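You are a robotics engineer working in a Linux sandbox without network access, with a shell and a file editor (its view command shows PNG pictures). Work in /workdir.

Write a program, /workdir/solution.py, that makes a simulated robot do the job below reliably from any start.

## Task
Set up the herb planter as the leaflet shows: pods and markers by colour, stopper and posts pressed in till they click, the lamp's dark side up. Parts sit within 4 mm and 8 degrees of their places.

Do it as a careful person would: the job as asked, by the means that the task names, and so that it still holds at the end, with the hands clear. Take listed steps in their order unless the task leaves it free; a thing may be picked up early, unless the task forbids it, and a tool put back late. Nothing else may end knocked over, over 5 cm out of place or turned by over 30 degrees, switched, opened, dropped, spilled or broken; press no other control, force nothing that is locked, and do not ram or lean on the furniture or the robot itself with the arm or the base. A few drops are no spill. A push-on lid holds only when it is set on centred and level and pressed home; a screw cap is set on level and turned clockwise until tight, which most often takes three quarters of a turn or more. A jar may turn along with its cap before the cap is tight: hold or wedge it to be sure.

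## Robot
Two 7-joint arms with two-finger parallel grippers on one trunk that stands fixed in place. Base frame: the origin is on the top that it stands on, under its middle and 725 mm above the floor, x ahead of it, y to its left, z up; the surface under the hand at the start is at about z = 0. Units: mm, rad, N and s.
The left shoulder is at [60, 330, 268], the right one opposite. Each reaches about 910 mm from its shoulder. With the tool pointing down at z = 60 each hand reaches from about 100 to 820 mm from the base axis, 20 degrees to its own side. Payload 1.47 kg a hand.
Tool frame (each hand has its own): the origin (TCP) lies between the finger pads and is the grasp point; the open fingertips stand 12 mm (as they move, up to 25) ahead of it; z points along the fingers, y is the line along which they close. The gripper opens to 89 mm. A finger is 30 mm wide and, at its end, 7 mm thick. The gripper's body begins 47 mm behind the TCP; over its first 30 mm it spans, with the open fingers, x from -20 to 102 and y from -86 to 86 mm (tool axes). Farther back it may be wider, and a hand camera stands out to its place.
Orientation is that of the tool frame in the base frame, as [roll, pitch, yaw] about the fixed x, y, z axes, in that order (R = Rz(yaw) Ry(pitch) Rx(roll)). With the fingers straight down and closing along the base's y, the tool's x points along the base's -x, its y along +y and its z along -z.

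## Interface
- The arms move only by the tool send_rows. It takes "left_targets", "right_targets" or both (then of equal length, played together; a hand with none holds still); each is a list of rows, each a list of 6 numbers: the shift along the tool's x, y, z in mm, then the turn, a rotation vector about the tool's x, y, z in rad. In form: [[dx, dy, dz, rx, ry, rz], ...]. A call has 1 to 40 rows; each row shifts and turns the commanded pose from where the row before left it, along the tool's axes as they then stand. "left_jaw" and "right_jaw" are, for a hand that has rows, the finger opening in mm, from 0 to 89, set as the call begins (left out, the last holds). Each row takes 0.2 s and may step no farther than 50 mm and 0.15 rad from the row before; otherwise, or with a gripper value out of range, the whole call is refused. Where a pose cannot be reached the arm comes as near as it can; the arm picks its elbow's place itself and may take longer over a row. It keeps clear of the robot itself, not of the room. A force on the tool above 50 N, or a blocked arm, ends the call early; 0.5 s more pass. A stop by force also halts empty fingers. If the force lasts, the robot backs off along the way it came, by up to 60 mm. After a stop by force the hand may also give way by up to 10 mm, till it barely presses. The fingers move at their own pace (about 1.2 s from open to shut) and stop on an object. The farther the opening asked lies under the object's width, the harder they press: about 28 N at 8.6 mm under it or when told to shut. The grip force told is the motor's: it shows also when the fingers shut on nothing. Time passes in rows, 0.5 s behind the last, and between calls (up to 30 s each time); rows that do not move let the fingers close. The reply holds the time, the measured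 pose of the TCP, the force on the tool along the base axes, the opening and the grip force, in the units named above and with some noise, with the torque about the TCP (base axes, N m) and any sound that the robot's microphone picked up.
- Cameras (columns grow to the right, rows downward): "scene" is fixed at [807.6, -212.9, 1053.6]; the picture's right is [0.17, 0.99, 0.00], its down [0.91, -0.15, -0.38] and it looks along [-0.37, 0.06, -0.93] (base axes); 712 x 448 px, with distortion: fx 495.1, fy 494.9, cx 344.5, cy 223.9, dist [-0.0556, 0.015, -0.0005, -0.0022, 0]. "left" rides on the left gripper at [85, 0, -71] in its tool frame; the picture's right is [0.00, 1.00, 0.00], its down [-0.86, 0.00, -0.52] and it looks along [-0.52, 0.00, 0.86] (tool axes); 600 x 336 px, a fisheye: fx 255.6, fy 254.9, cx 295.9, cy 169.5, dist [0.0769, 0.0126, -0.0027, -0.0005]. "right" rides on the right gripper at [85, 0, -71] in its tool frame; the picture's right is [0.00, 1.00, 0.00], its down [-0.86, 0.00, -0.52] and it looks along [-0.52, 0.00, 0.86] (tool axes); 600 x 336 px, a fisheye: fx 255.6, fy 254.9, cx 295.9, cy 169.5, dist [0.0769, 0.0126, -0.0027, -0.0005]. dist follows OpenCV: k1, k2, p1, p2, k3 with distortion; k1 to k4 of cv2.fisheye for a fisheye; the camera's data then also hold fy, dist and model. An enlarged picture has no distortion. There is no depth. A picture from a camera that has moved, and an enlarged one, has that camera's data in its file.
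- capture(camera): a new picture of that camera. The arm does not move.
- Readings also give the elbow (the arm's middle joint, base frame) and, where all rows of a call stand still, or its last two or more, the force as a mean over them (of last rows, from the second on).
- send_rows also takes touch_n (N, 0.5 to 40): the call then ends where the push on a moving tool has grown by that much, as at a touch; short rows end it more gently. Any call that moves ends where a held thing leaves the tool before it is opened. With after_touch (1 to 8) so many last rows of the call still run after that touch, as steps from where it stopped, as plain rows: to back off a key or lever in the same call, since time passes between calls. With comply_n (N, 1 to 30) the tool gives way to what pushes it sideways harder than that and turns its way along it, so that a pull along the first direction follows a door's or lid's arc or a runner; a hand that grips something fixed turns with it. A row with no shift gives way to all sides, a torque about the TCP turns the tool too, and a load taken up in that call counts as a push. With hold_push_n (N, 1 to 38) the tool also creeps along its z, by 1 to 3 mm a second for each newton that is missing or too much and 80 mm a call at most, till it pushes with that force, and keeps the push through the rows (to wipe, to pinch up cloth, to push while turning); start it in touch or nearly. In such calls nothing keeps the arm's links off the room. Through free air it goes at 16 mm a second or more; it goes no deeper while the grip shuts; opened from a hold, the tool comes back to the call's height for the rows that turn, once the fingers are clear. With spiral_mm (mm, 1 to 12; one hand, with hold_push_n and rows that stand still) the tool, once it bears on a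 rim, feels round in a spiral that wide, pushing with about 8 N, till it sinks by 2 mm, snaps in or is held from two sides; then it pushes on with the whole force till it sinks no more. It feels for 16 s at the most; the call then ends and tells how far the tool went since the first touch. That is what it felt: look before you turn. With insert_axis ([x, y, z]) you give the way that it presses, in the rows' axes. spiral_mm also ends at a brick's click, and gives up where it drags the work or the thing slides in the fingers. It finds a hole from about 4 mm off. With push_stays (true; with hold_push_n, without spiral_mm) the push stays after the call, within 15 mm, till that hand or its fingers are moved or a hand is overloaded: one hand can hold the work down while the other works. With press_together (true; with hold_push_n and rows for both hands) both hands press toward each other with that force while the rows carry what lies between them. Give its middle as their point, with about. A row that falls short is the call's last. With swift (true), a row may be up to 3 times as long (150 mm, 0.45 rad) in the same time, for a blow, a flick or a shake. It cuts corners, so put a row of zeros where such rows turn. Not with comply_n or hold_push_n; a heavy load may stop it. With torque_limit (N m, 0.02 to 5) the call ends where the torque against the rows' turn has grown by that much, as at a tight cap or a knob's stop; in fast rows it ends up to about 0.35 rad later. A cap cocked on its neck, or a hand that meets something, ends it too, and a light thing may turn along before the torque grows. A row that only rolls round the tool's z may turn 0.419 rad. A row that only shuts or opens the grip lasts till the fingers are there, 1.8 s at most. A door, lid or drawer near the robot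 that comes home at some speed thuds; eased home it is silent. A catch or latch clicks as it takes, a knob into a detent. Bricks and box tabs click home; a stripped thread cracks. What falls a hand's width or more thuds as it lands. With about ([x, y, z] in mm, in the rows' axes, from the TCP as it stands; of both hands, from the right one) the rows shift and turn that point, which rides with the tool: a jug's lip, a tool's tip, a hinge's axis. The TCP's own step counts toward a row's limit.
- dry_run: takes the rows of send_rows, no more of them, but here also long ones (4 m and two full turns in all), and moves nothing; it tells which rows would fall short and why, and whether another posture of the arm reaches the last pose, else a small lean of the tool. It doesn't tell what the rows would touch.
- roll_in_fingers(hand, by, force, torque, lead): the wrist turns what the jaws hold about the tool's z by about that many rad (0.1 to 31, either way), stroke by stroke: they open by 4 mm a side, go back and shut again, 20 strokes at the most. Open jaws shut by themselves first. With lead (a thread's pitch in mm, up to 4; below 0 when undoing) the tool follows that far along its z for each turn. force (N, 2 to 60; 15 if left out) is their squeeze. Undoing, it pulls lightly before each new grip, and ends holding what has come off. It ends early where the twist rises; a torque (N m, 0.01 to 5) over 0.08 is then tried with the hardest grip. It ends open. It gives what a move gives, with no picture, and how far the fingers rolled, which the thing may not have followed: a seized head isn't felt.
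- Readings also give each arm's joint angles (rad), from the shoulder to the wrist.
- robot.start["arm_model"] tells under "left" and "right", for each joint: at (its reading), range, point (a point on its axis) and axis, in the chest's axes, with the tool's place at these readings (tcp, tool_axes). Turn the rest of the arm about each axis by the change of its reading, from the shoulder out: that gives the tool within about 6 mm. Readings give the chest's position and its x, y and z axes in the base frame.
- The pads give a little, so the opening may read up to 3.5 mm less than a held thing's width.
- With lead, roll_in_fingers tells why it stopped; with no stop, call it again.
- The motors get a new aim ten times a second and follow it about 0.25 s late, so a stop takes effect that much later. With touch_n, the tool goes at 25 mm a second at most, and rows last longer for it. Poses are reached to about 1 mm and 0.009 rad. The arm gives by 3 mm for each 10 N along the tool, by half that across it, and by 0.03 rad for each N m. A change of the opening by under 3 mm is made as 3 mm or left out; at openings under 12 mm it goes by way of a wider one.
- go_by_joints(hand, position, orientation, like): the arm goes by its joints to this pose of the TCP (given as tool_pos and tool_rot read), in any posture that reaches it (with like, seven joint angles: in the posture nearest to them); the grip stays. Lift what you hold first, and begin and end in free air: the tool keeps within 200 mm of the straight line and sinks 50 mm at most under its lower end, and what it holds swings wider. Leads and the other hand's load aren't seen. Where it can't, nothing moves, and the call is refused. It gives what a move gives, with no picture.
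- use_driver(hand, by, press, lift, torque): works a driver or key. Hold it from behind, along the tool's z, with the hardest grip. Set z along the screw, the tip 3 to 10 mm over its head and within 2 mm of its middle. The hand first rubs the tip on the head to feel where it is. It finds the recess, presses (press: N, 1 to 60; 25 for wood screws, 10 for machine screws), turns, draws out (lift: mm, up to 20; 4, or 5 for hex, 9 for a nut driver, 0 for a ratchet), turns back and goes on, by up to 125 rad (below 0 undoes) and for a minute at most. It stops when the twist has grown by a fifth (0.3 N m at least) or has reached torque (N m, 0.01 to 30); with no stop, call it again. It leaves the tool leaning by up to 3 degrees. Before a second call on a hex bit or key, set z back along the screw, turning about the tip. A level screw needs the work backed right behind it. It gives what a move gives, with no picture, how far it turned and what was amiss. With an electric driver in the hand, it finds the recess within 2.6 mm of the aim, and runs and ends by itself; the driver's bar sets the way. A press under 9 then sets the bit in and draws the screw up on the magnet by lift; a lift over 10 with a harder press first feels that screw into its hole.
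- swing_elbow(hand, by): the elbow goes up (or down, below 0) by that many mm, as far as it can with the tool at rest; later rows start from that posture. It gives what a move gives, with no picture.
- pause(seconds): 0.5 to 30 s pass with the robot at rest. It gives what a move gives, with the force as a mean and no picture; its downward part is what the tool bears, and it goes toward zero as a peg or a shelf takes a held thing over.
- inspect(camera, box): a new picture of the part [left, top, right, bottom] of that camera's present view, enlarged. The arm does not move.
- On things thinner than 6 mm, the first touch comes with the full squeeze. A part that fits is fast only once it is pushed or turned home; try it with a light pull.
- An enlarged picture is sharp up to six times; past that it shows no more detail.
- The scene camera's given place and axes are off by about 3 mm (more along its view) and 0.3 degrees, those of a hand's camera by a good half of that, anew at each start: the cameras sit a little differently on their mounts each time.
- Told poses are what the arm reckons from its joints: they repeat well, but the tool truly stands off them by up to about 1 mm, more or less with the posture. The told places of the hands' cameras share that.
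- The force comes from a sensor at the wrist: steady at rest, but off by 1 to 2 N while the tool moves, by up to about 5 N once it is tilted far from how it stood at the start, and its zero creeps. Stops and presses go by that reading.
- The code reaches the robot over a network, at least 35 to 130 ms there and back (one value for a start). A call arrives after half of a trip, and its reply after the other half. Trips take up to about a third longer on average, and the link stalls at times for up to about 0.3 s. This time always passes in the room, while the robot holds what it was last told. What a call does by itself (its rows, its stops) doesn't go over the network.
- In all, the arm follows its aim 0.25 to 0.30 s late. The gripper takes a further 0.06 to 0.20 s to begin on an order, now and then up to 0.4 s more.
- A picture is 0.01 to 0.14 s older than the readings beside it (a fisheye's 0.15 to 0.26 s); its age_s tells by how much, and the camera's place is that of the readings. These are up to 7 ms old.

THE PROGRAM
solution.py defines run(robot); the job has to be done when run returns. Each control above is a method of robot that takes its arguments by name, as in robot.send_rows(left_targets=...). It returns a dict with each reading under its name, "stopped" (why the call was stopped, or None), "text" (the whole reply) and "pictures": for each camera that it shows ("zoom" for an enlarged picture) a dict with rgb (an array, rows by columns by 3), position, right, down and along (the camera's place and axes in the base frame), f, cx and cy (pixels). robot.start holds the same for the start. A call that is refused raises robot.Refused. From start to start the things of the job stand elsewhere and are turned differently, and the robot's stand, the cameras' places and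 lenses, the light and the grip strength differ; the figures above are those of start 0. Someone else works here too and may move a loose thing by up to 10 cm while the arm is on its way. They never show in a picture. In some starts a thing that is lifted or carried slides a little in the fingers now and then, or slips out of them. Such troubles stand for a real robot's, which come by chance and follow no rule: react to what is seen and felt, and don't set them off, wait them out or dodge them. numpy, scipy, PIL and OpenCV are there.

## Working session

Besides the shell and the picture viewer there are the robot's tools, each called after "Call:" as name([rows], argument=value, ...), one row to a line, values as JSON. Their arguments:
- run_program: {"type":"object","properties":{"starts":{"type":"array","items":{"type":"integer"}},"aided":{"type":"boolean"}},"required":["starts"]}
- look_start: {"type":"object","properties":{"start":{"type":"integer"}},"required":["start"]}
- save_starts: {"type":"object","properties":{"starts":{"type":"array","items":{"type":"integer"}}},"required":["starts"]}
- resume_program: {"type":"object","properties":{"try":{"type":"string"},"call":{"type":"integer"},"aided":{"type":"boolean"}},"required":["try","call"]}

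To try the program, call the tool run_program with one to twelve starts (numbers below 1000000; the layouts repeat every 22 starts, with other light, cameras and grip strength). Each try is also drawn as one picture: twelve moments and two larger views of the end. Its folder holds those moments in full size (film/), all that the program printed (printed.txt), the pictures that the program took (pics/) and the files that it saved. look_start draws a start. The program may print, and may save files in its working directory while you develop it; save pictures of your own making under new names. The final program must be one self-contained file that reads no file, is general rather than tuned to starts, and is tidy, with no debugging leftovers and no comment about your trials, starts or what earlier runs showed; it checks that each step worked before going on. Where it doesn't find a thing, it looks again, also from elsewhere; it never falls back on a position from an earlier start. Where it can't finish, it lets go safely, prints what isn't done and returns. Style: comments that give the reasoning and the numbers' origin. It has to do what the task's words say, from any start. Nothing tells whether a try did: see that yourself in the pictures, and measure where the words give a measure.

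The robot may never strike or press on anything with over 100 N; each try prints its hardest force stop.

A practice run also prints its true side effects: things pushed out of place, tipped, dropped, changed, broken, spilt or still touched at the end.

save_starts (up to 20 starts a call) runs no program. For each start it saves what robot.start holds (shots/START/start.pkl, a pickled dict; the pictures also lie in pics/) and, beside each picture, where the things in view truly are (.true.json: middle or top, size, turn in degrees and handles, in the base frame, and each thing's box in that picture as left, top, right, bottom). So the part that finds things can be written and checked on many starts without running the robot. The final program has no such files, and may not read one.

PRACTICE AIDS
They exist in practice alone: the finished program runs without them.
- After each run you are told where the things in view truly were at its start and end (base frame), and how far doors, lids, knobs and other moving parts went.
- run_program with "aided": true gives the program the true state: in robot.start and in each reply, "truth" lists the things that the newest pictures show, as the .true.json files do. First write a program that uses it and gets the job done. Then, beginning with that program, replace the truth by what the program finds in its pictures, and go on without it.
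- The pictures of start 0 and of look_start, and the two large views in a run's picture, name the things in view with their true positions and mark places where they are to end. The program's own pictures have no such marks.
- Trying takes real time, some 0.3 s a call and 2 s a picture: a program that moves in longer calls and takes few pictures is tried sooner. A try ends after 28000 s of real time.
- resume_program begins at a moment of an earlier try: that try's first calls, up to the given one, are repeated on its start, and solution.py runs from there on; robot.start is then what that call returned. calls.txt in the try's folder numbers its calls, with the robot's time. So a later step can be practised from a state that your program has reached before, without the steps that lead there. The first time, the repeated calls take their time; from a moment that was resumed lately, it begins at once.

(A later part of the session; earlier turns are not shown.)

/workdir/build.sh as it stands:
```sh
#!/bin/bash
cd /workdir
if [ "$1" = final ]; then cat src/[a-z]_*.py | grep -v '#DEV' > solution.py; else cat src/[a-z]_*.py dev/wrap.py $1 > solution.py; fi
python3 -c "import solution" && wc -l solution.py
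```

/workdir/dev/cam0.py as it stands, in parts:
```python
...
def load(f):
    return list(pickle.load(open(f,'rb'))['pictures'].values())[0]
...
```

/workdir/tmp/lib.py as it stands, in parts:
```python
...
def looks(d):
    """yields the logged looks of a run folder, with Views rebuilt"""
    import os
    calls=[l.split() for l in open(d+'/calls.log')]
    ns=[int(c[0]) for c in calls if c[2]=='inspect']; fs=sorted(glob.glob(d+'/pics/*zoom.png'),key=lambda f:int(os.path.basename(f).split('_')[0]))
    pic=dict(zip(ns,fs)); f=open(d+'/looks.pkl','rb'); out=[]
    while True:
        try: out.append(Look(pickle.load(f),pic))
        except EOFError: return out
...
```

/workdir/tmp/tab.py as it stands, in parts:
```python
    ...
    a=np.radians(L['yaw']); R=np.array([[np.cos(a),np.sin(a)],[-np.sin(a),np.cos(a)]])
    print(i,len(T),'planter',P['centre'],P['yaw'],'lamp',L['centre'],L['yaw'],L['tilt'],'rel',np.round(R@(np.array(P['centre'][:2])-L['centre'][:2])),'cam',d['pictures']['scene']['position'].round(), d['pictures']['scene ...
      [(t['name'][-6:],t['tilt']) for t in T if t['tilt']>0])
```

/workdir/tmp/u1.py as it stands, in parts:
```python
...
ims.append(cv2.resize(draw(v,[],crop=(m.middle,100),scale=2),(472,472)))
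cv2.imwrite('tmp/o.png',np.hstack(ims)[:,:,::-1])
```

Call:
run_program(starts=[220,221,222,223,224,225,226,227,228,229,230])

```text
start 220: the program ran to its end; ended at 742 s after 614 calls; force stops 0; side effects: none; picture: runs/030_start220/film.png
truly, at the start (base frame, mm): herb planter middle [481.0, -156.0, 42.0], turned 135.0 degrees; seed basket middle [692.0, -337.0, 34.0], turned 168.0 degrees; green seed pod middle [622.0, -363.0, 36.0], turned 163.0 degrees; seedling dome middle [474.0, 12.0, 31.0], turned 73.0 degrees; green herb marker middle [174.0, -38.0, 52.0], turned 135.0 degrees; seed basket middle [666.0, -527.0, 21.0], turned 48.0 degrees; purple seed pod middle [286.0, -36.0, 36.0], turned 103.0 degrees; seedling dome middle [306.0, 127.0, 31.0], turned 134.0 degrees; purple herb marker middle [262.0, 49.0, 52.0], turned 135.0 degrees; seed basket middle [544.0, -424.0, 34.0], turned 135.0 degrees; red seed pod middle [658.0, -216.0, 36.0], turned 73.0 degrees; seedling dome middle [374.0, 80.0, 31.0], turned -28.0 degrees; red herb marker middle [218.0, 6.0, 52.0], turned 135.0 degrees; grow lamp middle [396.0, -240.0, 59.0], turned 135.0 degrees; filler stopper middle [230.0, -53.0, 22.0], turned 135.0 degrees; lamp post middle [502.0, -389.0, 79.0], turned 135.0 degrees
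truly, at the end (base frame, mm): herb planter middle [481.0, -156.0, 42.0], turned 135.0 degrees; seed basket middle [539.0, -196.0, 62.0], turned -179.0 degrees; green seed pod middle [540.0, -196.0, 68.0], turned -176.0 degrees; seedling dome middle [539.0, -196.0, 91.0], turned 31.0 degrees; green herb marker middle [485.0, -203.0, 80.0], turned 135.0 degrees; seed basket middle [440.0, -98.0, 62.0], turned 96.0 degrees; purple seed pod middle [490.0, -146.0, 68.0], turned 89.0 degrees; seedling dome middle [489.0, -148.0, 91.0], turned 29.0 degrees; purple herb marker middle [435.0, -153.0, 80.0], turned 135.0 degrees; seed basket middle [489.0, -147.0, 62.0], turned -156.0 degrees; red seed pod middle [441.0, -97.0, 68.0], turned 92.0 degrees; seedling dome middle [439.0, -98.0, 91.0], turned -58.0 degrees; red herb marker middle [385.0, -104.0, 80.0], turned 135.0 degrees; grow lamp middle [465.0, -172.0, 167.0], turned 135.0 degrees; filler stopper middle [587.0, -231.0, 74.0], turned 170.0 degrees; lamp post middle [560.0, -266.0, 107.0], turned 141.0 degrees
The planter is set up.

start 221: the program ran to its end; ended at 704 s after 577 calls; force stops 0; side effects: none; picture: runs/030_start221/film.png
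truly, at the start (base frame, mm): herb planter middle [547.0, -136.0, 42.0], turned 133.0 degrees; seed basket middle [755.0, -375.0, 34.0], turned 146.0 degrees; green seed pod middle [657.0, -355.0, 36.0], turned 133.0 degrees; seedling dome middle [417.0, 23.0, 31.0], turned 133.0 degrees; green herb marker middle [243.0, -10.0, 52.0], turned 133.0 degrees; seed basket middle [704.0, -528.0, 22.0], turned 56.0 degrees; purple seed pod middle [340.0, -70.0, 36.0], turned 49.0 degrees; seedling dome middle [548.0, -1.0, 31.0], turned 86.0 degrees; purple herb marker middle [333.0, 75.0, 52.0], turned 133.0 degrees; seed basket middle [739.0, -246.0, 34.0], turned 121.0 degrees; red seed pod middle [715.0, -322.0, 36.0], turned 32.0 degrees; seedling dome middle [690.0, -96.0, 27.0], turned -97.0 degrees; red herb marker middle [288.0, 32.0, 52.0], turned 133.0 degrees; grow lamp middle [459.0, -219.0, 59.0], turned 133.0 degrees; filler stopper middle [299.0, -27.0, 22.0], turned 133.0 degrees; lamp post middle [561.0, -370.0, 79.0], turned 133.0 degrees
truly, at the end (base frame, mm): herb planter middle [546.0, -137.0, 42.0], turned 133.0 degrees; seed basket middle [507.0, -77.0, 62.0], turned -145.0 degrees; green seed pod middle [605.0, -177.0, 68.0], turned 8.0 degrees; seedling dome middle [604.0, -179.0, 91.0], turned 30.0 degrees; green herb marker middle [547.0, -183.0, 80.0], turned -47.0 degrees; seed basket middle [604.0, -178.0, 62.0], turned 88.0 degrees; purple seed pod middle [556.0, -129.0, 68.0], turned -68.0 degrees; seedling dome middle [555.0, -128.0, 91.0], turned 39.0 degrees; purple herb marker middle [500.0, -132.0, 80.0], turned -47.0 degrees; seed basket middle [556.0, -128.0, 62.0], turned 138.0 degrees; red seed pod middle [508.0, -77.0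, 68.0], turned 63.0 degrees; seedling dome middle [507.0, -78.0, 91.0], turned -145.0 degrees; red herb marker middle [452.0, -81.0, 80.0], turned -46.0 degrees; grow lamp middle [531.0, -152.0, 167.0], turned 133.0 degrees; filler stopper middle [650.0, -214.0, 74.0], turned 173.0 degrees; lamp post middle [438.0, -54.0, 107.0], turned -125.0 degrees
Setback: the green pod is not between the fingers.
The planter is set up.

start 222: the program ran to its end; ended at 696 s after 586 calls; force stops 0; side effects: none; picture: runs/030_start222/film.png
truly, at the start (base frame, mm): herb planter middle [540.0, -54.0, 42.0], turned 88.0 degrees; seed basket middle [548.0, -344.0, 34.0], turned -154.0 degrees; green seed pod middle [464.0, -287.0, 36.0], turned 88.0 degrees; seedling dome middle [600.0, 170.0, 31.0], turned -84.0 degrees; green herb marker middle [415.0, 250.0, 52.0], turned 88.0 degrees; seed basket middle [462.0, -442.0, 22.0], turned -8.0 degrees; purple seed pod middle [492.0, 135.0, 36.0], turned -16.0 degrees; seedling dome middle [625.0, 279.0, 31.0], turned -134.0 degrees; purple herb marker middle [538.0, 247.0, 52.0], turned 88.0 degrees; seed basket middle [306.0, -320.0, 21.0], turned -85.0 degrees; red seed pod middle [559.0, -240.0, 36.0], turned -114.0 degrees; seedling dome middle [631.0, -53.0, 31.0], turned -24.0 degrees; red herb marker middle [476.0, 248.0, 52.0], turned 88.0 degrees; grow lamp middle [420.0, -50.0, 59.0], turned 88.0 degrees; filler stopper middle [442.0, 199.0, 22.0], turned 88.0 degrees; lamp post middle [386.0, -229.0, 79.0], turned 88.0 degrees
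truly, at the end (base frame, mm): herb planter middle [540.0, -54.0, 42.0], turned 88.0 degrees; seed basket middle [551.0, -124.0, 62.0], turned -118.0 degrees; green seed pod middle [552.0, -125.0, 68.0], turned 94.0 degrees; seedling dome middle [553.0, -54.0, 91.0], turned -112.0 degrees; green herb marker middle [510.0, -88.0, 80.0], turned 88.0 degrees; seed basket middle [553.0, -54.0, 62.0], turned 58.0 degrees; purple seed pod middle [552.0, -55.0, 68.0], turned -98.0 degrees; seedling dome middle [555.0, 16.0, 91.0], turned 170.0 degrees; purple herb marker middle [511.0, -18.0, 80.0], turned 89.0 degrees; seed basket middle [555.0, 16.0, 62.0], turned 84.0 degrees; red seed pod middle [555.0, 17.0, 68.0], turned -166.0 degrees; seedling dome middle [552.0, -124.0, 91.0], turned 0.0 degrees; red herb marker middle [514.0, 53.0, 80.0], turned 88.0 degrees; grow lamp middle [518.0, -52.0, 167.0], turned 88.0 degrees; filler stopper middle [559.0, -182.0, 74.0], turned 109.0 degrees; lamp post middle [515.0, -187.0, 107.0], turned 89.0 degrees
The planter is set up.

start 223: the program ran to its end; ended at 680 s after 547 calls; force stops 0; side effects: none; picture: runs/030_start223/film.png
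truly, at the start (base frame, mm): herb planter middle [501.0, -34.0, 42.0], turned 92.0 degrees; seed basket middle [405.0, -424.0, 22.0], turned 168.0 degrees; green seed pod middle [459.0, -266.0, 36.0], turned 89.0 degrees; seedling dome middle [343.0, -70.0, 28.0], turned -13.0 degrees; green herb marker middle [406.0, 270.0, 52.0], turned 89.0 degrees; seed basket middle [484.0, -428.0, 22.0], turned -20.0 degrees; purple seed pod middle [446.0, 166.0, 36.0], turned 61.0 degrees; seedling dome middle [541.0, 189.0, 31.0], turned -23.0 degrees; purple herb marker middle [530.0, 268.0, 52.0], turned 89.0 degrees; seed basket middle [349.0, -284.0, 34.0], turned 68.0 degrees; red seed pod middle [619.0, -201.0, 36.0], turned 42.0 degrees; seedling dome middle [629.0, 25.0, 31.0], turned 153.0 degrees; red herb marker middle [468.0, 269.0, 52.0], turned 89.0 degrees; grow lamp middle [414.0, -30.0, 59.0], turned 89.0 degrees; filler stopper middle [434.0, 220.0, 22.0], turned 89.0 degrees; lamp post middle [380.0, -209.0, 79.0], turned 89.0 degrees
truly, at the end (base frame, mm): herb planter middle [501.0, -34.0, 42.0], turned 92.0 degrees; seed basket middle [516.0, -103.0, 62.0], turned -152.0 degrees; green seed pod middle [516.0, -102.0, 68.0], turned 110.0 degrees; seedling dome middle [516.0, -104.0, 91.0], turned 81.0 degrees; green herb marker middle [472.0, -70.0, 80.0], turned 92.0 degrees; seed basket middle [514.0, -33.0, 62.0], turned 17.0 degrees; purple seed pod middle [515.0, -33.0, 68.0], turned -73.0 degrees; seedling dome middle [511.0, 36.0, 91.0], turned -42.0 degrees; purple herb marker middle [470.0, 0.0, 80.0], turned 92.0 degrees; seed basket middle [512.0, 36.0, 62.0], turned 46.0 degrees; red seed pod middle [512.0, 36.0, 68.0], turned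 67.0 degrees; seedling dome middle [514.0, -34.0, 91.0], turned 176.0 degrees; red herb marker middle [468.0, 70.0, 80.0], turned 92.0 degrees; grow lamp middle [479.0, -34.0, 167.0], turned 92.0 degrees; filler stopper middle [528.0, -161.0, 74.0], turned 147.0 degrees; lamp post middle [475.0, 100.0, 107.0], turned -156.0 degrees
The planter is set up.

start 224: the program ran to its end; ended at 624 s after 552 calls; force stops 0; side effects: none; picture: runs/030_start224/film.png
truly, at the start (base frame, mm): herb planter middle [536.0, -43.0, 42.0], turned 89.0 degrees; seed basket middle [505.0, -429.0, 22.0], turned -135.0 degrees; green seed pod middle [463.0, -277.0, 36.0], turned 89.0 degrees; seedling dome middle [366.0, 9.0, 31.0], turned 62.0 degrees; green herb marker middle [407.0, 259.0, 52.0], turned 89.0 degrees; seed basket middle [427.0, -424.0, 22.0], turned -84.0 degrees; purple seed pod middle [469.0, 158.0, 36.0], turned 89.0 degrees; seedling dome middle [629.0, 31.0, 31.0], turned -27.0 degrees; purple herb marker middle [531.0, 257.0, 52.0], turned 89.0 degrees; seed basket middle [388.0, -276.0, 34.0], turned 89.0 degrees; red seed pod middle [517.0, -290.0, 36.0], turned 83.0 degrees; seedling dome middle [634.0, 193.0, 31.0], turned 160.0 degrees; red herb marker middle [469.0, 258.0, 52.0], turned 89.0 degrees; grow lamp middle [416.0, -41.0, 59.0], turned 89.0 degrees; filler stopper middle [435.0, 208.0, 22.0], turned 89.0 degrees; lamp post middle [384.0, -221.0, 79.0], turned 89.0 degrees
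truly, at the end (base frame, mm): herb planter middle [536.0, -43.0, 42.0], turned 89.0 degrees; seed basket middle [548.0, -42.0, 62.0], turned -101.0 degrees; green seed pod middle [549.0, -114.0, 68.0], turned 114.0 degrees; seedling dome middle [550.0, 27.0, 91.0], turned -6.0 degrees; green herb marker middle [505.0, -77.0, 80.0], turned 89.0 degrees; seed basket middle [548.0, -114.0, 62.0], turned -46.0 degrees; purple seed pod middle [547.0, -42.0, 68.0], turned 133.0 degrees; seedling dome middle [548.0, -114.0, 91.0], turned 8.0 degrees; purple herb marker middle [507.0, -8.0, 80.0], turned 89.0 degrees; seed basket middle [550.0, 27.0, 62.0], turned 58.0 degrees; red seed pod middle [551.0, 28.0, 68.0], turned 109.0 degrees; seedling dome middle [548.0, -43.0, 91.0], turned 111.0 degrees; red herb marker middle [507.0, 63.0, 80.0], turned 89.0 degrees; grow lamp middle [514.0, -42.0, 167.0], turned 89.0 degrees; filler stopper middle [556.0, -171.0, 74.0], turned 101.0 degrees; lamp post middle [512.0, -177.0, 107.0], turned 84.0 degrees
The planter is set up.

start 225: the program ran to its end; ended at 623 s after 550 calls; force stops 0; side effects: none; picture: runs/030_start225/film.png
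truly, at the start (base frame, mm): herb planter middle [543.0, -48.0, 42.0], turned 91.0 degrees; seed basket middle [568.0, -367.0, 34.0], turned 138.0 degrees; green seed pod middle [479.0, -284.0, 36.0], turned 91.0 degrees; seedling dome middle [553.0, 158.0, 31.0], turned 91.0 degrees; green herb marker middle [402.0, 249.0, 52.0], turned 91.0 degrees; seed basket middle [429.0, -441.0, 22.0], turned -6.0 degrees; purple seed pod middle [468.0, 151.0, 36.0], turned 91.0 degrees; seedling dome middle [606.0, 244.0, 31.0], turned 91.0 degrees; purple herb marker middle [526.0, 252.0, 52.0], turned 91.0 degrees; seed basket middle [645.0, -76.0, 34.0], turned 49.0 degrees; red seed pod middle [584.0, -262.0, 36.0], turned 161.0 degrees; seedling dome middle [640.0, 22.0, 31.0], turned -123.0 degrees; red herb marker middle [464.0, 251.0, 52.0], turned 91.0 degrees; grow lamp middle [423.0, -51.0, 59.0], turned 91.0 degrees; filler stopper middle [432.0, 200.0, 22.0], turned 91.0 degrees; lamp post middle [398.0, -231.0, 79.0], turned 91.0 degrees
truly, at the end (base frame, mm): herb planter middle [543.0, -48.0, 42.0], turned 91.0 degrees; seed basket middle [556.0, -48.0, 62.0], turned 168.0 degrees; green seed pod middle [558.0, -116.0, 68.0], turned 95.0 degrees; seedling dome middle [555.0, 22.0, 91.0], turned 90.0 degrees; green herb marker middle [514.0, -84.0, 80.0], turned 92.0 degrees; seed basket middle [557.0, -117.0, 62.0], turned 47.0 degrees; purple seed pod middle [557.0, -47.0, 68.0], turned 117.0 degrees; seedling dome middle [556.0, -47.0, 91.0], turned 40.0 degrees; purple herb marker middle [513.0, -14.0, 80.0], turned 91.0 degrees; seed basket middle [555.0, 23.0, 62.0], turned 47.0 degrees; red seed pod middle [556.0, 22.0, 68.0], turned -176.0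 degrees; seedling dome middle [558.0, -117.0, 91.0], turned -98.0 degrees; red herb marker middle [511.0, 57.0, 80.0], turned 91.0 degrees; grow lamp middle [522.0, -47.0, 167.0], turned 91.0 degrees; filler stopper middle [568.0, -175.0, 74.0], turned 113.0 degrees; lamp post middle [524.0, -182.0, 107.0], turned 97.0 degrees
The planter is set up.

start 226: the program ran to its end; ended at 667 s after 548 calls; force stops 0; side effects: none; picture: runs/030_start226/film.png
truly, at the start (base frame, mm): herb planter middle [552.0, -156.0, 42.0], turned 135.0 degrees; seed basket middle [779.0, -313.0, 34.0], turned -91.0 degrees; green seed pod middle [668.0, -371.0, 36.0], turned 135.0 degrees; seedling dome middle [511.0, 20.0, 31.0], turned -61.0 degrees; green herb marker middle [245.0, -38.0, 52.0], turned 135.0 degrees; seed basket middle [815.0, -412.0, 22.0], turned 166.0 degrees; purple seed pod middle [352.0, -27.0, 36.0], turned 87.0 degrees; seedling dome middle [453.0, 111.0, 31.0], turned -17.0 degrees; purple herb marker middle [332.0, 49.0, 52.0], turned 135.0 degrees; seed basket middle [439.0, -292.0, 34.0], turned -142.0 degrees; red seed pod middle [686.0, -304.0, 36.0], turned 135.0 degrees; seedling dome middle [658.0, -101.0, 31.0], turned 137.0 degrees; red herb marker middle [288.0, 6.0, 52.0], turned 135.0 degrees; grow lamp middle [467.0, -240.0, 59.0], turned 135.0 degrees; filler stopper middle [301.0, -53.0, 22.0], turned 135.0 degrees; lamp post middle [573.0, -389.0, 79.0], turned 135.0 degrees
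truly, at the end (base frame, mm): herb planter middle [551.0, -156.0, 42.0], turned 135.0 degrees; seed basket middle [560.0, -147.0, 62.0], turned -58.0 degrees; green seed pod middle [611.0, -197.0, 68.0], turned 132.0 degrees; seedling dome middle [609.0, -197.0, 91.0], turned -99.0 degrees; green herb marker middle [556.0, -202.0, 80.0], turned -45.0 degrees; seed basket middle [511.0, -97.0, 62.0], turned -148.0 degrees; purple seed pod middle [560.0, -146.0, 68.0], turned 6.0 degrees; seedling dome middle [560.0, -147.0, 91.0], turned -83.0 degrees; purple herb marker middle [506.0, -153.0, 80.0], turned -45.0 degrees; seed basket middle [610.0, -197.0, 62.0], turned -170.0 degrees; red seed pod middle [511.0, -96.0, 68.0], turned 162.0 degrees; seedling dome middle [511.0, -98.0, 91.0], turned 106.0 degrees; red herb marker middle [456.0, -103.0, 80.0], turned -45.0 degrees; grow lamp middle [536.0, -171.0, 167.0], turned 135.0 degrees; filler stopper middle [658.0, -231.0, 74.0], turned 178.0 degrees; lamp post middle [631.0, -266.0, 107.0], turned 160.0 degrees
The planter is set up.

start 227: the program ran to its end; ended at 970 s after 813 calls; force stops 0; side effects: none; picture: runs/030_start227/film.png
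truly, at the start (base frame, mm): herb planter middle [533.0, -32.0, 42.0], turned 90.0 degrees; seed basket middle [572.0, -349.0, 34.0], turned -68.0 degrees; green seed pod middle [452.0, -262.0, 36.0], turned 46.0 degrees; seedling dome middle [650.0, -18.0, 31.0], turned -129.0 degrees; green herb marker middle [396.0, 267.0, 52.0], turned 90.0 degrees; seed basket middle [427.0, -435.0, 22.0], turned 111.0 degrees; purple seed pod middle [461.0, 168.0, 36.0], turned 90.0 degrees; seedling dome middle [539.0, 166.0, 31.0], turned -17.0 degrees; purple herb marker middle [520.0, 268.0, 52.0], turned 90.0 degrees; seed basket middle [389.0, -268.0, 34.0], turned 90.0 degrees; red seed pod middle [583.0, -218.0, 36.0], turned -62.0 degrees; seedling dome middle [662.0, 68.0, 28.0], turned -162.0 degrees; red herb marker middle [458.0, 267.0, 52.0], turned 90.0 degrees; grow lamp middle [413.0, -33.0, 59.0], turned 90.0 degrees; filler stopper middle [426.0, 217.0, 22.0], turned 90.0 degrees; lamp post middle [384.0, -213.0, 79.0], turned 90.0 degrees
truly, at the end (base frame, mm): herb planter middle [533.0, -32.0, 42.0], turned 90.0 degrees; seed basket middle [545.0, -101.0, 62.0], turned -43.0 degrees; green seed pod middle [546.0, -101.0, 68.0], turned 65.0 degrees; seedling dome middle [546.0, -102.0, 91.0], turned -125.0 degrees; green herb marker middle [504.0, -67.0, 80.0], turned 90.0 degrees; seed basket middle [544.0, -32.0, 62.0], turned 151.0 degrees; purple seed pod middle [543.0, -32.0, 68.0], turned 81.0 degrees; seedling dome middle [544.0, -32.0, 91.0], turned -8.0 degrees; purple herb marker middle [504.0, 2.0, 80.0], turned 90.0 degrees; seed basket middle [544.0, 38.0, 62.0], turned -97.0 degrees; red seed pod middle [544.0, 38.0, 68.0], turned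 51.0 degrees; seedling dome middle [545.0, 38.0, 91.0], turned 135.0 degrees; red herb marker middle [503.0, 73.0, 80.0], turned 91.0 degrees; grow lamp middle [511.0, -31.0, 167.0], turned 90.0 degrees; filler stopper middle [555.0, -160.0, 74.0], turned 110.0 degrees; lamp post middle [511.0, -166.0, 107.0], turned 108.0 degrees
Setback: the left hand was stopped on its way.
Setback: the purple marker does not go in.
Setback: the purple marker does not go in.
Setback: the purple marker does not go in.
Setback: the purple marker does not go in.
Setback: the left hand was stopped on its way.
The planter is set up.

start 228: the program ran to its end; ended at 727 s after 566 calls; force stops 0; side effects: none; picture: runs/030_start228/film.png
truly, at the start (base frame, mm): herb planter middle [524.0, -78.0, 42.0], turned 89.0 degrees; seed basket middle [547.0, -405.0, 34.0], turned 179.0 degrees; green seed pod middle [468.0, -343.0, 36.0], turned 152.0 degrees; seedling dome middle [621.0, -77.0, 31.0], turned 157.0 degrees; green herb marker middle [396.0, 225.0, 52.0], turned 89.0 degrees; seed basket middle [436.0, -503.0, 22.0], turned -149.0 degrees; purple seed pod middle [442.0, 105.0, 36.0], turned -8.0 degrees; seedling dome middle [592.0, 246.0, 31.0], turned -110.0 degrees; purple herb marker middle [520.0, 223.0, 52.0], turned 89.0 degrees; seed basket middle [545.0, -339.0, 34.0], turned 126.0 degrees; red seed pod middle [612.0, -224.0, 36.0], turned -61.0 degrees; seedling dome middle [655.0, 36.0, 28.0], turned 167.0 degrees; red herb marker middle [458.0, 224.0, 52.0], turned 89.0 degrees; grow lamp middle [404.0, -75.0, 59.0], turned 89.0 degrees; filler stopper middle [479.0, 174.0, 22.0], turned -117.0 degrees; lamp post middle [369.0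, -254.0, 79.0], turned 89.0 degrees
truly, at the end (base frame, mm): herb planter middle [521.0, -78.0, 42.0], turned 88.0 degrees; seed basket middle [534.0, -79.0, 62.0], turned -99.0 degrees; green seed pod middle [532.0, -147.0, 68.0], turned -177.0 degrees; seedling dome middle [531.0, -148.0, 91.0], turned 179.0 degrees; green herb marker middle [489.0, -113.0, 80.0], turned 88.0 degrees; seed basket middle [531.0, -148.0, 62.0], turned -100.0 degrees; purple seed pod middle [534.0, -79.0, 68.0], turned -5.0 degrees; seedling dome middle [534.0, -80.0, 91.0], turned -167.0 degrees; purple herb marker middle [492.0, -43.0, 80.0], turned 88.0 degrees; seed basket middle [536.0, -9.0, 62.0], turned 161.0 degrees; red seed pod middle [536.0, -9.0, 68.0], turned -34.0 degrees; seedling dome middle [535.0, -9.0, 91.0], turned 108.0 degrees; red herb marker middle [493.0, 27.0, 80.0], turned 88.0 degrees; grow lamp middle [498.0, -78.0, 167.0], turned 88.0 degrees; filler stopper middle [539.0, -207.0, 74.0], turned -108.0 degrees; lamp post middle [495.0, -211.0, 107.0], turned 105.0 degrees
The planter is set up.

start 229: the program ran to its end; ended at 776 s after 632 calls; force stops 0; side effects: none; picture: runs/030_start229/film.png
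truly, at the start (base frame, mm): herb planter middle [552.0, -156.0, 42.0], turned 135.0 degrees; seed basket middle [676.0, -563.0, 22.0], turned 147.0 degrees; green seed pod middle [668.0, -371.0, 36.0], turned 135.0 degrees; seedling dome middle [589.0, -8.0, 27.0], turned -147.0 degrees; green herb marker middle [245.0, -38.0, 52.0], turned 135.0 degrees; seed basket middle [768.0, -366.0, 34.0], turned -158.0 degrees; purple seed pod middle [361.0, -64.0, 36.0], turned 135.0 degrees; seedling dome middle [649.0, -65.0, 27.0], turned -57.0 degrees; purple herb marker middle [332.0, 49.0, 52.0], turned 135.0 degrees; seed basket middle [377.0, -301.0, 22.0], turned 135.0 degrees; red seed pod middle [704.0, -332.0, 36.0], turned 121.0 degrees; seedling dome middle [409.0, 100.0, 31.0], turned 174.0 degrees; red herb marker middle [288.0, 6.0, 52.0], turned 135.0 degrees; grow lamp middle [467.0, -240.0, 59.0], turned 135.0 degrees; filler stopper middle [301.0, -53.0, 22.0], turned 135.0 degrees; lamp post middle [573.0, -389.0, 79.0], turned 135.0 degrees
truly, at the end (base frame, mm): herb planter middle [551.0, -156.0, 42.0], turned 135.0 degrees; seed basket middle [610.0, -196.0, 62.0], turned -176.0 degrees; green seed pod middle [611.0, -196.0, 68.0], turned 127.0 degrees; seedling dome middle [510.0, -98.0, 91.0], turned 162.0 degrees; green herb marker middle [555.0, -202.0, 80.0], turned -45.0 degrees; seed basket middle [560.0, -147.0, 62.0], turned -107.0 degrees; purple seed pod middle [560.0, -146.0, 68.0], turned 140.0 degrees; seedling dome middle [559.0, -147.0, 91.0], turned -72.0 degrees; purple herb marker middle [504.0, -152.0, 80.0], turned -45.0 degrees; seed basket middle [511.0, -98.0, 62.0], turned -85.0 degrees; red seed pod middle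 [511.0, -98.0, 68.0], turned 130.0 degrees; seedling dome middle [610.0, -196.0, 91.0], turned 129.0 degrees; red herb marker middle [456.0, -104.0, 80.0], turned -45.0 degrees; grow lamp middle [535.0, -171.0, 167.0], turned 135.0 degrees; filler stopper middle [658.0, -231.0, 74.0], turned 170.0 degrees; lamp post middle [631.0, -266.0, 107.0], turned 124.0 degrees
The planter is set up.

start 230: the program ran to its end; ended at 657 s after 562 calls; force stops 0; side effects: none; picture: runs/030_start230/film.png
truly, at the start (base frame, mm): herb planter middle [535.0, 12.0, 42.0], turned 89.0 degrees; seed basket middle [488.0, -322.0, 34.0], turned 129.0 degrees; green seed pod middle [460.0, -221.0, 36.0], turned 89.0 degrees; seedling dome middle [658.0, 304.0, 31.0], turned 55.0 degrees; green herb marker middle [409.0, 315.0, 52.0], turned 89.0 degrees; seed basket middle [335.0, -373.0, 22.0], turned 166.0 degrees; purple seed pod middle [484.0, 201.0, 36.0], turned 87.0 degrees; seedling dome middle [649.0, 77.0, 31.0], turned -75.0 degrees; purple herb marker middle [533.0, 312.0, 52.0], turned 89.0 degrees; seed basket middle [626.0, -124.0, 34.0], turned -102.0 degrees; red seed pod middle [563.0, -198.0, 36.0], turned 26.0 degrees; seedling dome middle [611.0, 217.0, 31.0], turned -90.0 degrees; red herb marker middle [471.0, 314.0, 52.0], turned 89.0 degrees; grow lamp middle [416.0, 15.0, 59.0], turned 89.0 degrees; filler stopper middle [437.0, 265.0, 22.0], turned 89.0 degrees; lamp post middle [381.0, -164.0, 79.0], turned 89.0 degrees
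truly, at the end (base frame, mm): herb planter middle [535.0, 12.0, 42.0], turned 89.0 degrees; seed basket middle [546.0, -57.0, 62.0], turned 155.0 degrees; green seed pod middle [547.0, -58.0, 68.0], turned 93.0 degrees; seedling dome middle [548.0, 11.0, 91.0], turned -10.0 degrees; green herb marker middle [504.0, -22.0, 80.0], turned 88.0 degrees; seed basket middle [550.0, 81.0, 62.0], turned -39.0 degrees; purple seed pod middle [548.0, 12.0, 68.0], turned 98.0 degrees; seedling dome middle [550.0, 82.0, 91.0], turned -121.0 degrees; purple herb marker middle [506.0, 47.0, 80.0], turned 88.0 degrees; seed basket middle [548.0, 12.0, 62.0], turned -96.0 degrees; red seed pod middle [551.0, 81.0, 68.0], turned 55.0 degrees; seedling dome middle [545.0, -58.0, 91.0], turned -137.0 degrees; red herb marker middle [508.0, 117.0, 80.0], turned 88.0 degrees; grow lamp middle [513.0, 13.0, 167.0], turned 89.0 degrees; filler stopper middle [554.0, -116.0, 74.0], turned 125.0 degrees; lamp post middle [517.0, 147.0, 107.0], turned -162.0 degrees
The planter is set up.
```

View /workdir/runs/030_start227/film.png

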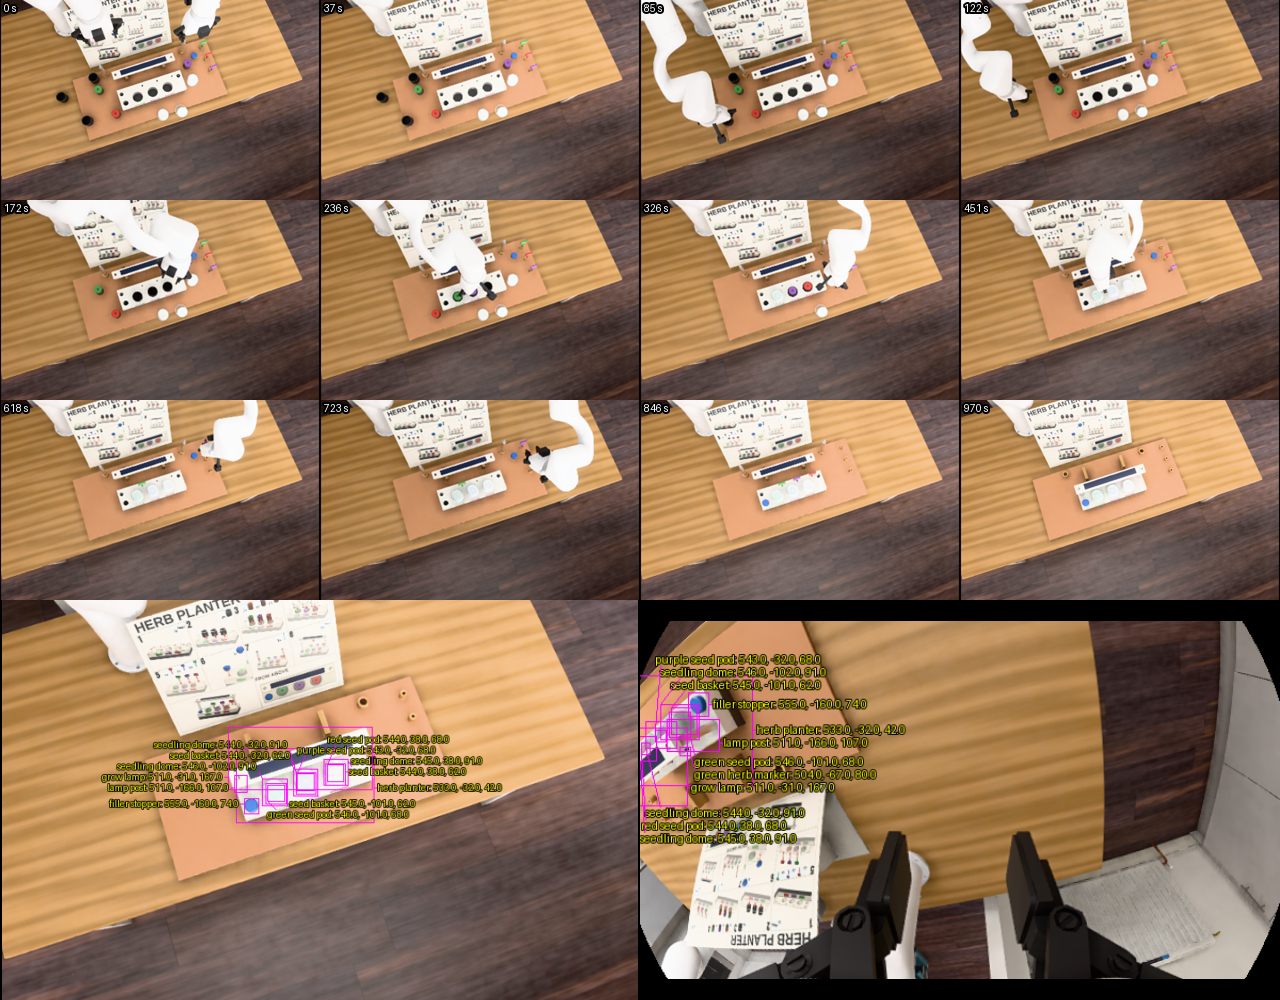

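```bash
cd /workdir && ls runs/030_start227 runs/030_start227/pics | head -12; head -c 600 runs/030_start227/calls.txt; echo; grep -n -i "left the tool\|thud\|spiral" runs/030_start227/calls.txt | cut -c1-200; cat runs/030_start227/printed.txt
```

```text
runs/030_start227:
calls.txt
film
film.png
pics
printed.txt
solution.py

runs/030_start227/pics:
000_left.json
000_left.png
000_right.json
1 1.0 s send_rows
2 1.9 s send_rows
3 3.8 s go_by_joints
4 5.8 s go_by_joints
5 6.9 s go_by_joints
6 7.9 s send_rows
7 8.7 s send_rows
8 10.5 s go_by_joints
9 12.4 s go_by_joints
10 13.4 s go_by_joints
11 13.5 s inspect
12 16.6 s send_rows
13 19.0 s go_by_joints
14 20.6 s go_by_joints
15 21.6 s send_rows
16 22.7 s pause
17 22.8 s inspect
18 23.7 s send_rows
19 26.0 s go_by_joints
20 27.2 s pause
21 27.2 s inspect
22 28.1 s send_rows
23 30.5 s go_by_joints
24 31.7 s pause
25 31.7 s inspect
26 32.9 s send_rows
27 35.4 s go_by_joints
28 36.8 s go_by_joints
29 37.9 s send_rows
30 40.4 s go_by_join
Setback: the left hand was stopped on its way.
Setback: the purple marker does not go in.
Setback: the purple marker does not go in.
Setback: the purple marker does not go in.
Setback: the purple marker does not go in.
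Setback: the left hand was stopped on its way.
The planter is set up.
```

```bash
cd /workdir && cp solution.py final_v1.py && ./build.sh
```

```text
2103 solution.py
```

Call:
run_program(starts=[227], aided=true)

```text
start 227: the program ran to its end; ended at 672 s after 565 calls; force stops 0; side effects: none; picture: runs/031_start227/film.png
truly, at the start (base frame, mm): herb planter middle [533.0, -32.0, 42.0], turned 90.0 degrees; seed basket middle [572.0, -349.0, 34.0], turned -68.0 degrees; green seed pod middle [452.0, -262.0, 36.0], turned 46.0 degrees; seedling dome middle [650.0, -18.0, 31.0], turned -129.0 degrees; green herb marker middle [396.0, 267.0, 52.0], turned 90.0 degrees; seed basket middle [427.0, -435.0, 22.0], turned 111.0 degrees; purple seed pod middle [461.0, 168.0, 36.0], turned 90.0 degrees; seedling dome middle [539.0, 166.0, 31.0], turned -17.0 degrees; purple herb marker middle [520.0, 268.0, 52.0], turned 90.0 degrees; seed basket middle [389.0, -268.0, 34.0], turned 90.0 degrees; red seed pod middle [583.0, -218.0, 36.0], turned -62.0 degrees; seedling dome middle [662.0, 68.0, 28.0], turned -162.0 degrees; red herb marker middle [458.0, 267.0, 52.0], turned 90.0 degrees; grow lamp middle [413.0, -33.0, 59.0], turned 90.0 degrees; filler stopper middle [426.0, 217.0, 22.0], turned 90.0 degrees; lamp post middle [384.0, -213.0, 79.0], turned 90.0 degrees
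truly, at the end (base frame, mm): herb planter middle [532.0, -32.0, 42.0], turned 90.0 degrees; seed basket middle [544.0, -31.0, 62.0], turned -44.0 degrees; green seed pod middle [547.0, -103.0, 68.0], turned 66.0 degrees; seedling dome middle [546.0, -101.0, 91.0], turned -128.0 degrees; green herb marker middle [503.0, -68.0, 80.0], turned 90.0 degrees; seed basket middle [546.0, -102.0, 62.0], turned 161.0 degrees; purple seed pod middle [545.0, -31.0, 68.0], turned 78.0 degrees; seedling dome middle [544.0, -31.0, 91.0], turned -4.0 degrees; purple herb marker middle [501.0, 4.0, 80.0], turned 90.0 degrees; seed basket middle [544.0, 38.0, 62.0], turned 69.0 degrees; red seed pod middle [545.0, 38.0, 68.0], turned -111.0 degrees; seedling dome middle [544.0, 38.0, 91.0], turned 137.0 degrees; red herb marker middle [501.0, 74.0, 80.0], turned 90.0 degrees; grow lamp middle [511.0, -31.0, 167.0], turned 90.0 degrees; filler stopper middle [555.0, -160.0, 74.0], turned 110.0 degrees; lamp post middle [511.0, -166.0, 107.0], turned 83.0 degrees
The planter is set up.
```

```bash
cd /workdir && cat > tmp/seq.py <<'E'
import sys,glob,os,json,cv2,numpy as np
d='runs/'+sys.argv[1].replace('_','_start'); t0,t1=map(float,sys.argv[2:4]); cols,w=int(sys.argv[4]),int(sys.argv[5])
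calls=[l.split() for l in open(d+'/calls.txt') if l[0].isdigit()]
ins=[(int(c[0]),float(c[1])) for c in calls if c[3]=='inspect']
fs=sorted(glob.glob(d+'/pics/*zoom.png'),key=lambda f:int(os.path.basename(f).split('_')[0])); assert len(fs)==len(ins)
ims=[]
for (n,t),f in zip(ins,fs):
    j=json.load(open(f[:-4]+'.json'))
    if t0<=t<=t1 and j['position'][2]<800:
        im=cv2.imread(f); s=w/max(im.shape[:2]); im=cv2.resize(im,None,fx=s,fy=s,interpolation=cv2.INTER_AREA); o=np.zeros((w,w,3),np.uint8); o[:im.shape[0],:im.shape[1]]=im
        cv2.putText(o,f'{n} {t:.0f}s',(2,14),0,.5,(255,0,0),2); ims.append(o)
ims+=[0*ims[0]]*(-len(ims)%cols)
cv2.imwrite('tmp/o.png',np.vstack([np.hstack(ims[i:i+cols]) for i in range(0,len(ims),cols)]))
E
python3 tmp/seq.py 030_227 440 830 9 170
```

```text
(no output)
```

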